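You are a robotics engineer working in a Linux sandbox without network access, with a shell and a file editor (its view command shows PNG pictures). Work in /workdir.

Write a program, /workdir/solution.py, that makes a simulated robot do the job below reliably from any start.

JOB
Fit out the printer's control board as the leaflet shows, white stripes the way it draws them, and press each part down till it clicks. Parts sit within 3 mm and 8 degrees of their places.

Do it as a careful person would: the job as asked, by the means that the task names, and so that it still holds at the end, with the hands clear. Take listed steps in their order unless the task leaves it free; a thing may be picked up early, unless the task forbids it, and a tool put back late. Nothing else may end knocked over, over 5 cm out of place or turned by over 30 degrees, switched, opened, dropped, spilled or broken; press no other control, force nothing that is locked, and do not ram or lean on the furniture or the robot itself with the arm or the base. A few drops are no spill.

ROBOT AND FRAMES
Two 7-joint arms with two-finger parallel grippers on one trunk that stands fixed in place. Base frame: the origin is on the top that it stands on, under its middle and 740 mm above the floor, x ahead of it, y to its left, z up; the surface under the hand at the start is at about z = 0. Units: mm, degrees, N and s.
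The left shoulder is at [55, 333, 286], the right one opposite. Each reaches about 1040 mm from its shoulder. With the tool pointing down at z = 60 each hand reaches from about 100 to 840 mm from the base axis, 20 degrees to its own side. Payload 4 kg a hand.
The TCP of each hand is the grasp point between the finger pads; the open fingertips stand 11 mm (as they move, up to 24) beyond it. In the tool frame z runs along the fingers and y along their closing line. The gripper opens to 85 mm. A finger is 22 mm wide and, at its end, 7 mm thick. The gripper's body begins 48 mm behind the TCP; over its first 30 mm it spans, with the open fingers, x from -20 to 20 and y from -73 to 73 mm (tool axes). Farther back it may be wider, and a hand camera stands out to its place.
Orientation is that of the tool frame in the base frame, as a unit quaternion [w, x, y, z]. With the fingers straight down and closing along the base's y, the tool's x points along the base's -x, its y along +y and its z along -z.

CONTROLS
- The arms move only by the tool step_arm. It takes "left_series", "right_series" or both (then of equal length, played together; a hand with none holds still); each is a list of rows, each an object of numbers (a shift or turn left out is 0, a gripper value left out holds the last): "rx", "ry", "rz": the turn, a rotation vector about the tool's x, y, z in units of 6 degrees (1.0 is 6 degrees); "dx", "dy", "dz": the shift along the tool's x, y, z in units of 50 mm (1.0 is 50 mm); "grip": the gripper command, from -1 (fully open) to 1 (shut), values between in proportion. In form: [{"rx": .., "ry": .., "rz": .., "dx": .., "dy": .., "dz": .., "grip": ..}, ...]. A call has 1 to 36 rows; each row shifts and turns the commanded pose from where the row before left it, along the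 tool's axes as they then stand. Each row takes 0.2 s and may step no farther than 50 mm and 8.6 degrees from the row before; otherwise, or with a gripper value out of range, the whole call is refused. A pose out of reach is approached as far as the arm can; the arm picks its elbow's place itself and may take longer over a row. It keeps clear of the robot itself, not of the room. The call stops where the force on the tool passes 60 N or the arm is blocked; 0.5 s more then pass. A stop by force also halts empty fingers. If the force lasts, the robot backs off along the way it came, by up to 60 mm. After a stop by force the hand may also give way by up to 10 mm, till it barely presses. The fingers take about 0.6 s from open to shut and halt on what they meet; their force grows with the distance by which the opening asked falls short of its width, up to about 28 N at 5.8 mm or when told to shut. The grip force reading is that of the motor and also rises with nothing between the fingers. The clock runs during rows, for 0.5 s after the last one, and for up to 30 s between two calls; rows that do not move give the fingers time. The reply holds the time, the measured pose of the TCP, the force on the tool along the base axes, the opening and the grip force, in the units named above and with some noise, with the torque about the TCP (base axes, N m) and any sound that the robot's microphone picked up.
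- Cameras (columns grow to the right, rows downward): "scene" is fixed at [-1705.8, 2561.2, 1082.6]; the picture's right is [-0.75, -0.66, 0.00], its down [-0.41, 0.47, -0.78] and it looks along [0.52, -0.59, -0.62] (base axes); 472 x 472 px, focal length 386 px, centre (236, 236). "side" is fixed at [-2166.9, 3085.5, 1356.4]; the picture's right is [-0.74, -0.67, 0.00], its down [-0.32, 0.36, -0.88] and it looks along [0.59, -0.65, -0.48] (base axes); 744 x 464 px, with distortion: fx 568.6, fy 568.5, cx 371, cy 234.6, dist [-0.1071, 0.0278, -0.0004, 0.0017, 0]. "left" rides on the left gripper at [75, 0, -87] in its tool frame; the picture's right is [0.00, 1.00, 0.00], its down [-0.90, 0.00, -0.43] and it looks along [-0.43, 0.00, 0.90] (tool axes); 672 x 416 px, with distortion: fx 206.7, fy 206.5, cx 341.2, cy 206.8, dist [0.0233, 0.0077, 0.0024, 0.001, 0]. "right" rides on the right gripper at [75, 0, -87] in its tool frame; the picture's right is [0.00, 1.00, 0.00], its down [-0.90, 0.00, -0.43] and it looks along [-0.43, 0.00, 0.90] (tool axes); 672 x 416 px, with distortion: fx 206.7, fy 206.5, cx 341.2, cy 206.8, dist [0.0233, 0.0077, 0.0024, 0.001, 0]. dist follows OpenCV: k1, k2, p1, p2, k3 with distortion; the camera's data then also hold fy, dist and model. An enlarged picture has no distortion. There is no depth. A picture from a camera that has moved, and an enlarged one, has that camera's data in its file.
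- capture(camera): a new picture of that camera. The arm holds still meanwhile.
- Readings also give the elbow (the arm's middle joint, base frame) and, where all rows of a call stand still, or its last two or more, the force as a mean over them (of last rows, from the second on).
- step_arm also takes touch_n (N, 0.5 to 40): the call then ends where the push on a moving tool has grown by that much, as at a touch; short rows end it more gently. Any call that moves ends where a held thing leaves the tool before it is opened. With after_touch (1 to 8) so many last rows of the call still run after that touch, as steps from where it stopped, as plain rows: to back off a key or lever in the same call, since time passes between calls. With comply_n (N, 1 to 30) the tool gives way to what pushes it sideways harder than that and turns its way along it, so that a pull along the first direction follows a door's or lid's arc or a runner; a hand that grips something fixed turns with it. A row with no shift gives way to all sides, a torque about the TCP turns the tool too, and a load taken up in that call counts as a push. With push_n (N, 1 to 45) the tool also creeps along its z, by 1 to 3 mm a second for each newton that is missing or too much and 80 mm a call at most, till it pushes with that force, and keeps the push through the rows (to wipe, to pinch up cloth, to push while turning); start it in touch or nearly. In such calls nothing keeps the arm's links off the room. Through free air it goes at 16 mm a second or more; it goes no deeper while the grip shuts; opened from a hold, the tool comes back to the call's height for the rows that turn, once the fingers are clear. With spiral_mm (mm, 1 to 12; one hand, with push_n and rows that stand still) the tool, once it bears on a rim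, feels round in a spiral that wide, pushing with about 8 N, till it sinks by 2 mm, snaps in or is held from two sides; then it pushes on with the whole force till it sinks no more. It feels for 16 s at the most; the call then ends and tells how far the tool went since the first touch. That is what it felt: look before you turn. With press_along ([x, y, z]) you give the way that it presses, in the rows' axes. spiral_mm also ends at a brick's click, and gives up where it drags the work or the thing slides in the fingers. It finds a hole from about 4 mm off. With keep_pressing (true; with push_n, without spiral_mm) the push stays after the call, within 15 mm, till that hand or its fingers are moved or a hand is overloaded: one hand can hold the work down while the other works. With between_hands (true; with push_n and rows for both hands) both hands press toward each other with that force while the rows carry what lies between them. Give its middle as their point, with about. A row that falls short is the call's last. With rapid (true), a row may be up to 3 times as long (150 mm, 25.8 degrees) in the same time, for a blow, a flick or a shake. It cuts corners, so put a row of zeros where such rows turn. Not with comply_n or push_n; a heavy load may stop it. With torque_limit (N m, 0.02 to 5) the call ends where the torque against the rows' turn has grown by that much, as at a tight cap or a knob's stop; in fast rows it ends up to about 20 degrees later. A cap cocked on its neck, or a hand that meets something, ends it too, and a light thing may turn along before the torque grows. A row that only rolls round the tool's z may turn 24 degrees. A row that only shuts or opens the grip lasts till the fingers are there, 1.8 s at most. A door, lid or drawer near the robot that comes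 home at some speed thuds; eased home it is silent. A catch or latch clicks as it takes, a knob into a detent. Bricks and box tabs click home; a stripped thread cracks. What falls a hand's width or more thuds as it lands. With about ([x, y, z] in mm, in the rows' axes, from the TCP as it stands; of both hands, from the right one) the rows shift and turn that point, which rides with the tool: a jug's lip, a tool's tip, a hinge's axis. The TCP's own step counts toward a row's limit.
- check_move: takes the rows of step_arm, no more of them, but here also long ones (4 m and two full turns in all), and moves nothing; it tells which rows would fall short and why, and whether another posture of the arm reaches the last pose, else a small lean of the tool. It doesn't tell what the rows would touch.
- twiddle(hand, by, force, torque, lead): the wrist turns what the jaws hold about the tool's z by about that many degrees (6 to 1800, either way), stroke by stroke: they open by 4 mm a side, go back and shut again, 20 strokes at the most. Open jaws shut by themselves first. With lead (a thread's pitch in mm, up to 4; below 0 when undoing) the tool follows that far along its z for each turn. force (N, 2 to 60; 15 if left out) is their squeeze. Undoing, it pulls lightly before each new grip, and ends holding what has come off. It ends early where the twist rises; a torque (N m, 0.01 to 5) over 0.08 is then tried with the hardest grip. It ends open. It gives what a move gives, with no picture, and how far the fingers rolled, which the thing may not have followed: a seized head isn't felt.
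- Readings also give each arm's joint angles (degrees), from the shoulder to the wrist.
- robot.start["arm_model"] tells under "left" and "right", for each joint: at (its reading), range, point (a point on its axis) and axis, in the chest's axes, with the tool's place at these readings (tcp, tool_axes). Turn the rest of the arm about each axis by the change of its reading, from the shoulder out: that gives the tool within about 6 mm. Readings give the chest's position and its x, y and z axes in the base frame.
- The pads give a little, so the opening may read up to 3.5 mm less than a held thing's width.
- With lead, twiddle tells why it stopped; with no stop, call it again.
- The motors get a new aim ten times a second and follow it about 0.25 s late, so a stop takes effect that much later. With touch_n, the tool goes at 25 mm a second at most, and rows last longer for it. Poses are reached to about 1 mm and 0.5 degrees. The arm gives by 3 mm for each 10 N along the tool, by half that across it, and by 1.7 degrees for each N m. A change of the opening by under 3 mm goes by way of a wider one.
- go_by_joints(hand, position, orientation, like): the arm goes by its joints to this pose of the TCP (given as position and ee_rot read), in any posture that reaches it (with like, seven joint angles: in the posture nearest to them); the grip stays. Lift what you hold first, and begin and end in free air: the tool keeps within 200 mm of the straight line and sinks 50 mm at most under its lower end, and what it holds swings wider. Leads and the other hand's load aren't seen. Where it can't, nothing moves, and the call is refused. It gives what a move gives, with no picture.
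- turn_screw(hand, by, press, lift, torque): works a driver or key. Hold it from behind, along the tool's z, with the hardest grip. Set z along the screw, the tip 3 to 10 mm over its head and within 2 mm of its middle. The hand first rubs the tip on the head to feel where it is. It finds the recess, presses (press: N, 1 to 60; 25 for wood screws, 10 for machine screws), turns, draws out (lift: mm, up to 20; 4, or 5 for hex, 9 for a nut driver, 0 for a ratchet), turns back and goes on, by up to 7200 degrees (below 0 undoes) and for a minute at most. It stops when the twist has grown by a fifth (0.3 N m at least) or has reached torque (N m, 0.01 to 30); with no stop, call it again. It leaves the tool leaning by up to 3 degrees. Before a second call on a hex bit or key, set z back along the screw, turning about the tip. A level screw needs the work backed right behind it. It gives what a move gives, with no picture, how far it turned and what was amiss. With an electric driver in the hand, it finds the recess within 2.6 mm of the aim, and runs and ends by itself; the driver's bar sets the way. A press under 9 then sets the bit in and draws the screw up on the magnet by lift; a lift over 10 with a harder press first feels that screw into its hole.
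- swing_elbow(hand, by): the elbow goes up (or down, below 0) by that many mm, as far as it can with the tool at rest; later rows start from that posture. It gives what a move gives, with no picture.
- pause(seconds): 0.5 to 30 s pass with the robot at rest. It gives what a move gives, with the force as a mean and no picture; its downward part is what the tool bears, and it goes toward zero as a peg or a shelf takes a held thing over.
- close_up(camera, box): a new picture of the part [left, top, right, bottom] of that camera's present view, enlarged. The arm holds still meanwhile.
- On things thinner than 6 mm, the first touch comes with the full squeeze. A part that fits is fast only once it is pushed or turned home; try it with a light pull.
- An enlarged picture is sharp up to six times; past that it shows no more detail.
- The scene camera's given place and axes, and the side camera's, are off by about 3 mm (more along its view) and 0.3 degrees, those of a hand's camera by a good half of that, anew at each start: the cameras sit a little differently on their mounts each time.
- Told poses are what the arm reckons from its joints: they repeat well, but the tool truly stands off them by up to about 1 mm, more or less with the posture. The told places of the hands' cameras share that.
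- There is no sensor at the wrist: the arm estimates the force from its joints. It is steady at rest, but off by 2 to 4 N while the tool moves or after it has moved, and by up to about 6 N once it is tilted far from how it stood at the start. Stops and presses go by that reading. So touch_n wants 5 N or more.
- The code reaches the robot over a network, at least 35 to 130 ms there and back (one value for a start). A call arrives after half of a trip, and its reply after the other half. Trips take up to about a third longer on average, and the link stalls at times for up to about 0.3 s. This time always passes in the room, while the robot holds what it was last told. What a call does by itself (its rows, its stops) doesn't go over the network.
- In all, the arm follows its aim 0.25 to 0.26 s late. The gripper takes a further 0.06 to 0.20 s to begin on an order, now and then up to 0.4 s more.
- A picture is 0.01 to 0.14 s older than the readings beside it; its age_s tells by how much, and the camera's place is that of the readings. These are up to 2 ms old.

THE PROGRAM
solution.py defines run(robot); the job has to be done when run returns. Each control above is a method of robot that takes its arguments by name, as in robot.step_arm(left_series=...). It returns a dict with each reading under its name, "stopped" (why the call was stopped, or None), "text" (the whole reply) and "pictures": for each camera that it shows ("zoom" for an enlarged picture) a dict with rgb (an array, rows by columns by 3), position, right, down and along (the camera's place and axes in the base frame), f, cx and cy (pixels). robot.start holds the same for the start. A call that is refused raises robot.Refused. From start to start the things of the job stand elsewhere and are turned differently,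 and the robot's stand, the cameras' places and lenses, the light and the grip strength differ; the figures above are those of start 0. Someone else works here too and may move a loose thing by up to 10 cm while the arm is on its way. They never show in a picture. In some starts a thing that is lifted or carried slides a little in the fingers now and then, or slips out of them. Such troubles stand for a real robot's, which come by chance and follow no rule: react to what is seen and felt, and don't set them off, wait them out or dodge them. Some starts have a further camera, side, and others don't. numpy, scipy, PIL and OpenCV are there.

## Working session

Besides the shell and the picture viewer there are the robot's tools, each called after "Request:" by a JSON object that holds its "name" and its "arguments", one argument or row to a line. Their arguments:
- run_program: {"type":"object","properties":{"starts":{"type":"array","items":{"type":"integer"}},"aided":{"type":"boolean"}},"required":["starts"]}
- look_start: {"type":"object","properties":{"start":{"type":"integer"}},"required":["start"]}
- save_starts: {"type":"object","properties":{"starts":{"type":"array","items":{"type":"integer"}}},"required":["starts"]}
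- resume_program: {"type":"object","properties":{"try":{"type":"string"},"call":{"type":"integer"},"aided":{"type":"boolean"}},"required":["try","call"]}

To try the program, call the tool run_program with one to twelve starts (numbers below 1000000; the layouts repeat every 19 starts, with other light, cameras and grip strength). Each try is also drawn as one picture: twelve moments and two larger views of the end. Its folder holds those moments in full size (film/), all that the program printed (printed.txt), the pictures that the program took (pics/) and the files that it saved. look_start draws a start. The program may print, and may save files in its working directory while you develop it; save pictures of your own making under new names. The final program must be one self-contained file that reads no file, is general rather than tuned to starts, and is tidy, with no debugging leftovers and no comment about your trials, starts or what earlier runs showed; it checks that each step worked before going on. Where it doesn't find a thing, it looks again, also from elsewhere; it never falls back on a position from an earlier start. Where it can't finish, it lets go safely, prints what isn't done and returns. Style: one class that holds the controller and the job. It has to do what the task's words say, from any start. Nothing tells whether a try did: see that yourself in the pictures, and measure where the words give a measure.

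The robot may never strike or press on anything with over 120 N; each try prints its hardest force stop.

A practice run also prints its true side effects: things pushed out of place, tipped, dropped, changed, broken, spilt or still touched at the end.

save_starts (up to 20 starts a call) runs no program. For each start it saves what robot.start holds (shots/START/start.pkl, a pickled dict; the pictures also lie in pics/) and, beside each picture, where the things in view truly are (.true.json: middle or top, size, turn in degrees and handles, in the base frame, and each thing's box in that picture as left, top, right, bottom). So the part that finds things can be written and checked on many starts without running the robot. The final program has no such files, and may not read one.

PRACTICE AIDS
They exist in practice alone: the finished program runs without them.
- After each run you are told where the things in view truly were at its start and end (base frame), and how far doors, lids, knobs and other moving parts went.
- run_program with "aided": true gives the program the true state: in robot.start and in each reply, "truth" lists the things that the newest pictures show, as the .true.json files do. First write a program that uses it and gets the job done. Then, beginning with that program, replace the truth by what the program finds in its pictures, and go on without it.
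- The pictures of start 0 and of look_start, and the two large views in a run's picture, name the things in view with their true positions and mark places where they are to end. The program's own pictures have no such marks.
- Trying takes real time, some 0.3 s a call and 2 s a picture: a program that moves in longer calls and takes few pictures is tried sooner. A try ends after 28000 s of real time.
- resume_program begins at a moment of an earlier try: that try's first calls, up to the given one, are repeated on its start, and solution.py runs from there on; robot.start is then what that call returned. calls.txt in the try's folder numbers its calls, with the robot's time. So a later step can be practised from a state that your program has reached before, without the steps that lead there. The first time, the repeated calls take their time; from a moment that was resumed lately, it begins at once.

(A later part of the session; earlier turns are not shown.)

```bash
cd /workdir; cat /tmp/e.py; wc -l src/*.py; cat src/n_sight.py
```

```text
exec(open('/workdir/dev/rep.py').read())
s=open('src/m_motion.py').read(); i=s.index('    def calibrate(self, hand):')
s=s[:i]+'''    def calibrate(self, hand, pictures):
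        """Finds how the camera truly sits on its mount from pairs of pictures of the open finger pads.

        Each pair has another background, so that only the pads' own edges show in all of them.
        """
        offset = np.zeros(3)
        for step, count in ((0.8, 9), (0.25, 7), (0.06, 7)):
            offsets = offset + step * np.array(list(itertools.product(range(-count, count + 1), repeat=3)))
            support = sum(line_support(view, carry(view.tool, pad + offsets[:, None, None]), max(1, 5 * step)).sum(1)
                          for pair in pictures for view, pad in zip(pair, pad_edges()))
            offset = offsets[support.argmax()]
        self.mount[hand] = pose(-offset) @ self.mount[hand]
'''
open('src/m_motion.py','w').write(s)
rep('src/m_motion.py',("        self.mount_error = {hand: pose() for hand in HANDS}\n",""),
("tool @ self.mount_error[hand] @ self.mount[hand]})","tool @ self.mount[hand]})"),
("view.pose = view.tool @ self.mount_error[hand] @ self.mount[hand]","view.pose = view.tool @ self.mount[hand]"))
rep('src/d_arm.py',("def hand_model(gap, play=0.0):",'''def pad_edges():
    """For each wide open finger pad, the ends of some edges that the hand's camera sees, in the tool frame."""
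    half, tip = 42.6, fingertip(85.2)
    edges = np.array([[(11, half + 1, tip - 2.1), (11, half + 6, tip - 2.1)], [(-6, half, tip), (6, half, tip)]]
                     + [[(11, half + y, tip - 7), (11, half + y, tip - 23)] for y in (2.15, 7.25)])
    return [edges * (1, side, 1) + (-0.87, 0, 0.35) for side in (-1, 1)]


def hand_model(gap, play=0.0):'''))
rep('src/o_survey.py',("""            first = len(views)
""","""            own, pads = [], []
"""),
("""                    if hand not in self.anchors and len(views) == first:
                        self.calibrate(hand)
                    views += [self.zoom(hand, (left, top, left + 220, top + 136)) for left in (131, 331) for top in (0, 112)]
            self.anchors.setdefault(hand, anchor_colours(views[first:]))
        return views
""","""                    if hand not in self.anchors:
                        pads.append([self.look_at(hand, carry(self.tool(hand), pad.mean((0, 1)) + 22 * (CORNERS - 0.5)))
                                     for pad in pad_edges()])
                    own += [self.zoom(hand, (left, top, left + 220, top + 136)) for left in (131, 331) for top in (0, 112)]
            if pads:
                self.calibrate(hand, pads)
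                self.anchors[hand] = anchor_colours(own)
                for view in own:
                    view.pose = view.tool @ self.mount[hand]
            views += own
        return views
"""))
rep('src/q_hands.py',("""                if gone:
                    self.look_again(part)
                return
""","""                if gone:
                    self.look_again(part)
                    if part.frame is not None and apart(planned, part.frame)[0] < 6:
                        self.shun(part, hand, grasp)
                return
"""))
rep('dev/t4.py',("traced('review',","""def _cal(s,hand,pictures):
    M=s.mount[hand]; one=[]
    for pair in pictures: BoardFitter.calibrate(s,hand,[pair]); one.append((s.mount[hand]-M)[:3,3].round(1).tolist()); s.mount[hand]=M
    BoardFitter.calibrate(s,hand,pictures); s.log('calibrate',hand,(s.mount[hand]-M)[:3,3],one)
    for r in s.out:
        if r['hand']==hand and r['fx']<700: r['pose']=r['tool']@s.mount[hand]
Dev.calibrate=_cal
traced('review',"""))
   102 src/a_geom.py
    96 src/b_models.py
   205 src/c_fit.py
   204 src/d_arm.py
   213 src/e_paint.py
   187 src/f_match.py
   303 src/m_motion.py
    18 src/n_sight.py
   302 src/o_survey.py
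   126 src/p_plan.py
   376 src/q_hands.py
    57 src/r_job.py
  2189 total
    # -------------------------------------------------------------- looking

    def calibrate(self, hand):
        """Finds how the camera truly sits on its mount from where it sees the open finger pads."""
        half, tip, tool = 42.6, fingertip(85.2), self.tool(hand)
        edges = np.array([[(11, half + 1, tip - 2.1), (11, half + 6, tip - 2.1)], [(-6, half, tip), (6, half, tip)]]
                         + [[(11, half + y, tip - 7), (11, half + y, tip - 23)] for y in (2.15, 7.25)])
        pads = [edges * (1, side, 1) + (-0.87, 0, 0.35) for side in (-1, 1)]
        self.mount_error[hand] = pose()
        views = [self.look_at(hand, carry(tool, pad.mean((0, 1)) + 22 * (CORNERS - 0.5))) for pad in pads]
        offset = np.zeros(3)
        for step in (0.8, 0.25, 0.06):
            offsets = offset + step * np.array(list(itertools.product(range(-7, 8), repeat=3)))
            support = sum(line_support(view, carry(view.tool, pad + offsets[:, None, None]), max(1, 5 * step)).sum(1)
                          for view, pad in zip(views, pads))
            offset = offsets[support.argmax()]
        self.mount_error[hand] = pose(-offset)
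```

```bash
cd /workdir; cat dev/build.sh; cat dev/z_run.py
```

```text
#!/bin/bash
# build.sh [dev files...]  -> solution.py
cd /workdir; cat src/[a-z]_*.py > solution.py; for f in "$@"; do cat dev/$f >> solution.py; done; python3 -m py_compile solution.py && python3 -c "import solution" && echo BUILT


def run(robot):
    fitter = BoardFitter(robot)
    for stage in (fitter.work, fitter.clear_up):
        try:
            stage()
        except Exception as trouble:
            print(f'Had to break off: {trouble!r}')
    left = [part.name for part in fitter.parts if not part.fitted]
    print('Not fitted: ' + ', '.join(left) + '.' if left else 'All parts are fitted and have clicked.')
```

```bash
cd /workdir; cp -r src /tmp/src_before_cal; sed -i "1,14s#open('src/m_motion.py'#open('src/n_sight.py'#" /tmp/e.py; grep -n "open('src" /tmp/e.py; python3 /tmp/e.py; grep -n mount_error src/*.py dev/*.py | grep -v "^dev/t2\|^dev/truths" | head; dev/build.sh t_lib.py t4.py; cat src/m_motion.py src/n_sight.py
```

```text
2:s=open('src/n_sight.py').read(); i=s.index('    def calibrate(self, hand):')
16:open('src/m_motion.py','w').write(s)
src/n_sight.py:9:        self.mount_error[hand] = pose()
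src/n_sight.py:17:        self.mount_error[hand] = pose(-offset)
dev/t1.py:22:        s.park(OTHER[hand]); s.tag='finger'; s.calibrate(hand); s.log('mount',s.mount_error[hand][:3,3])
    # -------------------------------------------------------------- looking

    def calibrate(self, hand, pictures):
        """Finds how the camera truly sits on its mount from pairs of pictures of the open finger pads.

        Each pair has another background, so that only the pads' own edges show in all of them.
        """
        offset = np.zeros(3)
        for step, count in ((0.8, 9), (0.25, 7), (0.06, 7)):
            offsets = offset + step * np.array(list(itertools.product(range(-count, count + 1), repeat=3)))
            support = sum(line_support(view, carry(view.tool, pad + offsets[:, None, None]), max(1, 5 * step)).sum(1)
                          for pair in pictures for view, pad in zip(pair, pad_edges()))
            offset = offsets[support.argmax()]
        self.mount[hand] = pose(-offset) @ self.mount[hand]
    # -------------------------------------------------------------- looking

    def calibrate(self, hand):
        """Finds how the camera truly sits on its mount from where it sees the open finger pads."""
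        half, tip, tool = 42.6, fingertip(85.2), self.tool(hand)
        edges = np.array([[(11, half + 1, tip - 2.1), (11, half + 6, tip - 2.1)], [(-6, half, tip), (6, half, tip)]]
                         + [[(11, half + y, tip - 7), (11, half + y, tip - 23)] for y in (2.15, 7.25)])
        pads = [edges * (1, side, 1) + (-0.87, 0, 0.35) for side in (-1, 1)]
        self.mount_error[hand] = pose()
        views = [self.look_at(hand, carry(tool, pad.mean((0, 1)) + 22 * (CORNERS - 0.5))) for pad in pads]
        offset = np.zeros(3)
        for step in (0.8, 0.25, 0.06):
            offsets = offset + step * np.array(list(itertools.product(range(-7, 8), repeat=3)))
            support = sum(line_support(view, carry(view.tool, pad + offsets[:, None, None]), max(1, 5 * step)).sum(1)
                          for view, pad in zip(views, pads))
            offset = offsets[support.argmax()]
        self.mount_error[hand] = pose(-offset)
Traceback (most recent call last):
  File "/tmp/e.py", line 17, in <module>
    rep('src/m_motion.py',("        self.mount_error = {hand: pose() for hand in HANDS}\n",""),
    ~~~^^^^^^^^^^^^^^^^^^^^^^^^^^^^^^^^^^^^^^^^^^^^^^^^^^^^^^^^^^^^^^^^^^^^^^^^^^^^^^^^^^^^^^^^
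  File "<string>", line 4, in rep
AssertionError: ('src/m_motion.py', '        self.mount_error = {hand: pose() for hand in HANDS}\n', 0)
Traceback (most recent call last):
  File "<string>", line 1, in <module>
    import solution
  File "/workdir/solution.py", line 1905, in <module>
    class Dev(BoardFitter):
              ^^^^^^^^^^^
NameError: name 'BoardFitter' is not defined
```

```bash
cd /workdir; cat src/o_survey.py
```

```text
    def explain(self, view, without=()):
        """Adds to a view how well the known scene, but for some parts, explains each pixel."""
        view.tones = tones_of(view, self.anchors[view.hand])
        view.usual, limits = share(view.tones, 'bench'), {} if self.board is None else bare_board(view, self.board)
        for shape, frame in self.trays + ([] if self.board is None else [(self.board_model(), self.board)]):
            for paint in set(shape.paints):
                covered = silhouette(view, shape, frame, 1.5, np.array(shape.paints) == paint)
                view.usual = np.maximum(view.usual, covered * share(view.tones, paint) * limits.get(paint, 1))
            rims = silhouette(view, shape, frame, 1.5, (shape.high - shape.low)[:, :2].min(1) < 5)
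            shaded = rims | silhouette(view, shape, frame, 7) & ~silhouette(view, shape, frame, 0)
            view.usual = np.maximum(view.usual, shaded * share(view.tones, 'black'))
        view.occluders = [(finger_model(view.gap), view.tool)]
        view.occluders += [(self.fixtures[name].shape, pose()) for name in ('columns', 'mast')]
        others, load = [part for part in self.parts if part.frame is not None and part not in without], self.held[view.hand]
        view.occluders += [(part.kind.solid, part.frame) for part in others if not part.fitted]
        if load and load.part not in without:
            view.occluders.append((load.part.kind.solid, view.tool @ load.hold))
        for shape, frame in view.occluders:
            view.usual[silhouette(view, shape, frame, 1.0)] = np.nan
        view.occluders += [(part.kind.solid, part.frame) for part in others if part.fitted]
        view.ground = cv2.warpPerspective(self.ground.astype(np.uint8), plan_to_picture(view, 0), view.usual.shape[::-1]) > 0
        return view

    def tall_things(self):
        return [(thing.shape, thing.frame) for name, thing in self.fixtures.items() if name in ('columns', 'mast', 'tall')]

    def views_of(self, views, point, margin):
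        """The views that show a point."""
        return [view for view in views if inside(view, project(view, point), margin)
                and not hidden(view, point[None], self.tall_things())[0]]

    def board_model(self):
        """The board with the parts fitted so far."""
        return model(BOARD.boxes + [(paint_of(paint, part.colour), low, high, radius) for part in self.parts if part.fitted
                                    for paint, low, high, radius in boxes_at(part.kind.looks, part.seat @ part.turned)
                                    if high[2] > part.seat[2, 3] + 0.01])

    def place_board(self, frame):
        self.board = frame
        for part in self.parts:
            if part.fitted:
                part.frame = frame @ part.seat @ part.turned

    def find_flat(self, views, shape, colour='', rolls=(0,)):
        """The pose of a big thing that lies flat on the bench, rolled about its x by one of some angles; else None."""
        found = [(1.0, None)]
        for rotation in (turn(X, roll) for roll in rolls):
            rest = pose(-rotation @ shape.middle + (abs(rotation[2]) @ shape.size / 2) * Z, rotation)
            for frame, match in locate(views, model(boxes_at(shape, rest)), colour):
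                frame, support = refine(self.views_of(views, frame[:3, 3], -100), shape, frame @ rest,
                                        (6, 6, 0.5, 0.2, 0.2, 4), (7, 5, 3, 2))
                found.append((match + support + 0.1 if support > 0.25 else 0, frame))
        return max(found, key=lambda one: one[0])[1]

    def overviews(self):
        """Pictures of the whole bench from above; each time from slightly other places."""
        views, (x, shift) = [], SURVEY_SHIFTS[self.surveys % len(SURVEY_SHIFTS)]
        self.surveys += 1
        for hand in (self.working, OTHER[self.working]) if self.anchors else HANDS[::-1]:
            self.use(hand)
            first = len(views)
            for y, yaw in SURVEY_STATIONS[hand]:
                if any(self.travel(hand, pose((x, y + shift + 75 * np.sign(yaw), z), turn(Z, yaw) @ DOWN)) for z in (430, 380, 320)):
                    if self.gap(hand) < WIDE_OPEN - 3:
                        self.set_gap(hand, WIDE_OPEN)
                    if hand not in self.anchors and len(views) == first:
                        self.calibrate(hand)
                    views += [self.zoom(hand, (left, top, left + 220, top + 136)) for left in (131, 331) for top in (0, 112)]
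            self.anchors.setdefault(hand, anchor_colours(views[first:]))
        return views

    def read_bench(self, views):
        """Finds the board, the trays and all else that stands on the bench, and forgets parts that have gone."""
        for view in views:
            self.explain(view, self.parts)
        board = self.find_flat(views, self.board_model())
        if board is not None:
            self.place_board(board)
        self.trays = [(shape, frame) for shape in TRAYS for frame in [self.find_flat(views, shape)] if frame is not None]
        for part in self.parts:
            if part.kind_name == 'fan bridge' and not part.fitted:
                part.frame = self.find_flat(views, part.kind.looks, part.colour, (0, 90, 180))
            elif part.frame is not None and not part.fitted:
                if max((paint_match(view, part.kind.looks, part.frame, part.colour)[0]
                        for view in self.views_of(views, part.frame[:3, 3], 15)), default=0) < -0.1:
                    part.frame = None
        for view in views:
            self.explain(view)

        def strange_at(height):
            return np.fmin.reduce([plan_of(view, 1 - view.usual, height) for view in views])

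        self.places, strange = np.stack(np.meshgrid(PLAN_X, PLAN_Y, 6.0), -1)[:, :, 0], strange_at(6)
        for shape, frame in self.scenery():
            floor, rim = (PCB_TOP, 8) if shape is BOARD else (4, 0)
            within = (abs(carry(inverse(frame), self.places)[..., :2]) < shape.size[:2] / 2 - rim).all(-1)
            strange[within] = np.fmax.reduce([strange_at(floor + lift)[within] for lift in (3, 9, 16)])
            self.places[within, 2] = floor + 8
        bare = np.nan_to_num(np.fmax.reduce([plan_of(view, share(view.tones, 'bench'), 0) for view in views]))
        top, wall = bench_outline(bare > 0.5)
        unknown = np.where(np.isnan(strange), (PLAN_X > 450) & (PLAN_Y < -400)[:, None], strange > 0.45) & top
        big = opened(ndimage.binary_fill_holes(ndimage.binary_closing(opened(unknown, 5), iterations=2)), 56)
        self.fixtures.pop('unseen', None)
        self.fixtures['wall'] = fixture([box('', 200, 4000, 0, 1200, 100, 1000)], 8.0, wall)
        heights = big_heights(big, (strange_at(90) > 0.45) & top, self.board)
        self.fixtures['tall'] = fixture(boxes_over(heights), 2.0)
        self.ground = top & ~ndimage.binary_dilation(heights > 0)
        self.blobs = unknown & self.ground
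        self.bare = self.ground & np.isfinite(strange)
        self.mark_clutter()

    def mark_clutter(self):
        """Takes the known parts out of the plan of unexplained blobs, and keeps clear of the rest."""
        for part in self.parts:
            if part.frame is not None:
                near = abs(carry(inverse(part.frame), self.places[self.blobs]) - part.kind.solid.middle)
                self.blobs[self.blobs] = (near > part.kind.solid.size / 2 + 7).any(-1)
        clutter = opened(self.blobs, 5) & (self.places[..., 2] < PCB_TOP)
        heights = np.maximum.reduce([14 * clutter, 24 * opened(clutter, 12), 60 * opened(clutter, 28), 110 * opened(clutter, 44)])
        self.fixtures['clutter'] = fixture(boxes_over(heights), 0.5)

    def suspects(self, views):
        """The blobs that may be parts: the place of each, the parts' colours that it shows, its size and the doubt in it."""
        density = cv2.GaussianBlur(self.blobs.astype(np.float32), (0, 0), 5 / CELL) * (PLAN_Y > PLAN_Y[0] + 35)[:, None]
        patches, square = ndimage.label(self.blobs)[0], np.stack(np.meshgrid(*[range(-12, 13)] * 2, 0), -1)[:, :, 0]
        sizes, found = np.append(0, np.bincount(patches.ravel())[1:]) * CELL ** 2, []
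        while density.max() > 0.2:
            row, column = np.unravel_index(density.argmax(), density.shape)
            point, size = self.places[row, column], sizes[patches[max(0, row - 3):row + 4, max(0, column - 3):column + 4]].max()
            seen = [(sample(view.tones, pixels), sample(view.usual, pixels))
                    for view in self.views_of(views, point, 10) for pixels in [project(view, point + square)]]
            colours = {colour for colour in COLOURS if any(area_of(colour, *one) > 25 for one in seen)}
            found.append(Record(point=point, colours=colours, big=size > 1500,
                                doubt=4 * max(0, 0.5 - density.max()) + 1.5 * self.litter[row, column]))
            cv2.circle(density, (int(column), int(row)), int(22 / CELL), 0, -1)
        return found

    def survey(self):
        """Looks the bench over, and then closely at its blobs till every part is found."""
        views = self.overviews()
        self.read_bench(views)
        spots, last = self.suspects(views), np.array([400, 1000, 0]) if self.lost_at is None else self.lost_at
        for _ in range(10 + 2 * sum(part.frame is None for part in self.parts)):
            missing = [part for part in self.parts if part.frame is None or part.merit < PLAIN]
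            spots = [spot for spot in spots if self.blobs[np.linalg.norm(self.places - spot.point, axis=2) < 7].any()]
            if not missing or not spots:
                break
            spots.sort(key=lambda spot: np.linalg.norm(spot.point - last) / 1500 + spot.doubt + min(
                0.7 * sum(np.linalg.norm(spot.point - other) < 15 for other in part.not_at) - (part.colour in spot.colours)
                + (spot.big != (part.kind_name == 'fan bridge')) for part in missing))
            last = spots.pop(0).point
            if self.examine(last, missing):
                self.mark_clutter()
            else:
                for part in missing:
                    part.not_at.append(last)
        if all(part.frame is not None for part in self.parts):
            self.litter = ndimage.maximum_filter(self.blobs & (self.places[..., 2] < PCB_TOP), 5)

    # -------------------------------------------------------------- looking closely

    def go_and_see(self, point, eyes, distance, facing=Z):
        """Brings a hand's camera to where it sees a point well: on a face that looks some way, from another side than these eyes."""
        axes = [turn(Z, yaw) @ DOWN @ turn(Y, lean) for yaw in range(0, 360, 30) for lean in (-12, 10, 30, 50)]
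        tools = np.array([pose(point - rotation @ (10, 0, distance + more), rotation) for more in (0, 50) for rotation in axes])
        sights = (tools @ self.mount['left'])[:, :3, 3] - point
        costs = abs(np.degrees(np.arccos(unit(sights)[:, 2])) - 32) / 12 + np.linalg.norm(sights, axis=1) / 30
        costs += 20 * np.maximum(0, 0.55 - unit(sights) @ facing)
        for eye in eyes:
            costs += 6 * (unit(sights) @ unit(eye - point) > 0.8)
        for shape, frame in self.tall_things() + self.scenery() + [
                (part.kind.solid, part.frame) for part in self.parts if part.frame is not None]:
            costs += 3 * (cast(shape, carry(inverse(frame), point + 20 * unit(sights)), sights @ frame[:3, :3])[0] < 1)
        choices = []
        for hand in HANDS:
            options, awkward = postures(self.arms[hand], tools)
            awkward += abs(options - self.joints(hand)).max(2) / 80
            best = options[np.arange(len(tools)), awkward.argmin(1)]
            room = clearance(self.arm_bodies(hand, best, self.gap(hand)), together([self.obstacles(), self.parked_arm(OTHER[hand])]))
            choices += [(cost, hand, k) for k, cost in enumerate(costs + awkward.min(1) + 2 * (hand != self.working))
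                        if room[k] > 5 and np.isfinite(cost)]
        for _, hand, k in sorted(choices)[:4]:
            self.use(hand)
            if self.travel(hand, tools[k]):
                return hand
        return None

    def settle(self, kind, frame, eye, span, leaning=False):
        """Slides a part's pose along the line of sight till it rests on what is under it; if leaning, on a floor."""
        ray = unit(carry(frame, kind.looks.middle) - eye)
        frames = np.array([shifted(frame, ray * step) for step in np.arange(-span, span, 0.2)])
        things = self.scenery() + [(self.fixtures['bench'].shape, pose())]
        things += [(other.kind.solid, other.frame) for other in self.parts if other.fitted and not leaning]
        under = [solids(model([one for one in shape.boxes if not leaning or min(np.subtract(one[2], one[1])[:2]) > 50]), place, 0.0)
                 for shape, place in things]
        room = clearance(solids(kind.solid, frames, 0.0), together(under), 1.0)
        sunk = np.argmax(np.append(room, -9) < -2)
        free = np.flatnonzero(room[:sunk] > 0)
        return frames[max(free.max(initial=0), sunk - 14)] if 0 < sunk < len(frames) else frame

    def identify(self, view, point, parts, hints):
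        """Which of some parts lies near a point in a view, and how: all answers, the best first. hints are earlier ones.

        What has no colour and lies beyond the bare bench, like the leaflet's paper, counts as background.
        """
        view.usual = np.maximum(view.usual, ~view.ground * share(view.tones, 'steel or black'))
        eye, blob, pixel = view.pose[:3, 3], blob_near(view, point), pixel_size(view, point)
        if not blob.any():
            return []
        if blob.sum() * pixel ** 2 < 1.5 * max(np.sort(part.kind.looks.size)[1:].prod() for part in parts):
            ray = rays_through(view, ndimage.center_of_mass(blob)[::-1])
            point = eye + ray * (point[2] - eye[2]) / ray[2]
        unexplained = evidence(1.0, view.usual[blob]).sum() * pixel ** 2
        shown = {paint: area_of(paint, view.tones[blob], view.usual[blob]) * pixel ** 2 for paint in ('black', *COLOURS)}
        guesses, answers = [], []
        for name, kind in KINDS.items():
            rivals = sorted((part for part in self.parts if part.kind is kind and (part in parts or not part.sure)),
                            key=lambda part: -shown[part.colour])
            if not any(part in parts for part in rivals):
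                continue
            sure = all(shown[rivals[0].colour] > 2 * shown[other.colour] + 3 for other in rivals[1:])
            part = next(part for part in rivals if sure or part in parts)
            if shown[part.colour] + shown['black'] * ('black' in kind.looks.paints) > 15:
                guesses += [Record(part=part, frame=frame, merit=speaking, sure=sure)
                            for frame, speaking in likely_poses(view, point, kind, part.colour, 6)]

        cut_off = blob[[0, -1]].any() or blob[:, [0, -1]].any()

        def looks_right(guess, frame):
            return sum(paint_match(view, guess.part.kind.looks, frame, guess.part.colour, unexplained))

        def answer(guess, frame, reach, flat=False, leaning=False):
            kind, scale = guess.part.kind, max(1, guess.part.kind.looks.size.max() / 55)
            freedom = (3, 3, 0.7, 0.3, 0.3, 8) if flat else (3, 3, 3, 8, 8, 8)
            frame, support = refine([view], kind.looks, self.settle(kind, frame, eye, 25, leaning), freedom,
                                    np.geomspace(reach * scale, 0.4, 5), view.occluders + self.scenery())
            colours, shades = paint_match(view, kind.looks, frame, guess.part.colour, unexplained)
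            merit = (support + colours) / 2 - 0.06 * cut_off - 0.2 * (lowest(frame, kind.solid.corners) < -7)
            merit = merit if shown[guess.part.colour] > 4 else min(merit - 0.1, PLAIN - 0.01)
            answers.append(Record(part=guess.part, frame=frame, sure=guess.sure, leaning=leaning, support=support,
                                  merit=merit, rank=merit + 0.4 * shades + 0.03 * flat))
            answers.sort(key=lambda one: -one.rank)

        guesses.sort(key=lambda guess: -guess.merit)
        for guess in guesses[:8]:
            if guess.merit > 0.7 * guesses[0].merit:
                answer(guess, guess.frame, 2.5)
                if guess.part.kind_name == 'fan bridge':
                    answer(guess, self.settle(guess.part.kind, guess.frame, eye, 75, True), 2.5, leaning=True)
        for hint in hints:
            answer(hint, hint.frame, 2.5)
        for _ in range(3):
            for one in answers[:3]:
                if one.merit > 0.3 and apart(one.frame, laid_flat(one.part.kind, one.frame))[1] > 5:
                    answer(one, one.frame, 1.5, leaning=True)
            if not answers or answers[0].merit < 0.45:
                break
            best, kind = answers[0], answers[0].part.kind
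            for flat, frame in ((True, laid_flat(kind, best.frame)), (False, best.frame)):
                for other in sorted(look_alikes(kind, frame), key=lambda other: -looks_right(best, other))[:4 if flat else 2]:
                    answer(best, other, 1.5, flat)
            for axis in (X, -X, Y, -Y):
                middle = carry(best.frame, kind.body.middle)
                answer(best, pose(middle, turn(axis, 12)) @ shifted(best.frame, -middle), 1.5, leaning=best.leaning)
            if answers[0].rank < best.rank + 0.04:
                break
        return answers

    def examine(self, point, parts, hints=()):
        """Looks closely at a place, from several sides if need be. Tells whether one of some parts lies there."""
        eyes, earlier, size = [], [], max(70, min(1.5 * part.kind.looks.size.max() for part in parts))
        ease = 0 if self.litter[cell_of(point)] else self.leniency
        for attempt in range(3):
            hand = self.go_and_see(point, eyes, size + 20)
            if hand is None:
                return False
            view = self.explain(self.look_at(hand, point + size * (CORNERS - 0.5) * (1, 1, 0.3)), parts)
            eyes.append(view.pose[:3, 3])
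            answers = self.identify(view, point, parts, [*hints, *earlier])
            if not answers or answers[0].merit < 0.45 - ease:
                return False
            best = answers[0]
            agreed = any(one.part.kind is best.part.kind and outlines_apart(best.part.kind, one.frame, best.frame) < 3.5 for one in earlier)
            rival = best.part.merit if best.part in parts and best.part.frame is not None else 0
            if best.merit > max(rival, PLAIN - 0.04 * attempt - ease * (1 + agreed)) and (best.sure or attempt):
                self.accept(best, view, parts)
                return True
            earlier.append(best)
        return False

    def accept(self, answer, view, missing):
        """Takes an answer for true. If its part was thought to lie elsewhere, a missing one of that kind lies there."""
        part, kind = answer.part, answer.part.kind
        if part not in missing:
            twin = next(other for other in missing if other.kind is kind)
            twin.frame, twin.sure, twin.merit, twin.stripe_seen = part.frame, False, part.merit, part.stripe_seen
        frame = self.settle(kind, answer.frame, view.pose[:3, 3], 5, apart(answer.frame, laid_flat(kind, answer.frame))[1] > 5)
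        stripe = stripe_turn(view, kind, frame)
        part.frame, part.stripe_seen = (frame, False) if stripe is None else (frame @ stripe, True)
        part.sure, part.merit = answer.sure, answer.merit
```

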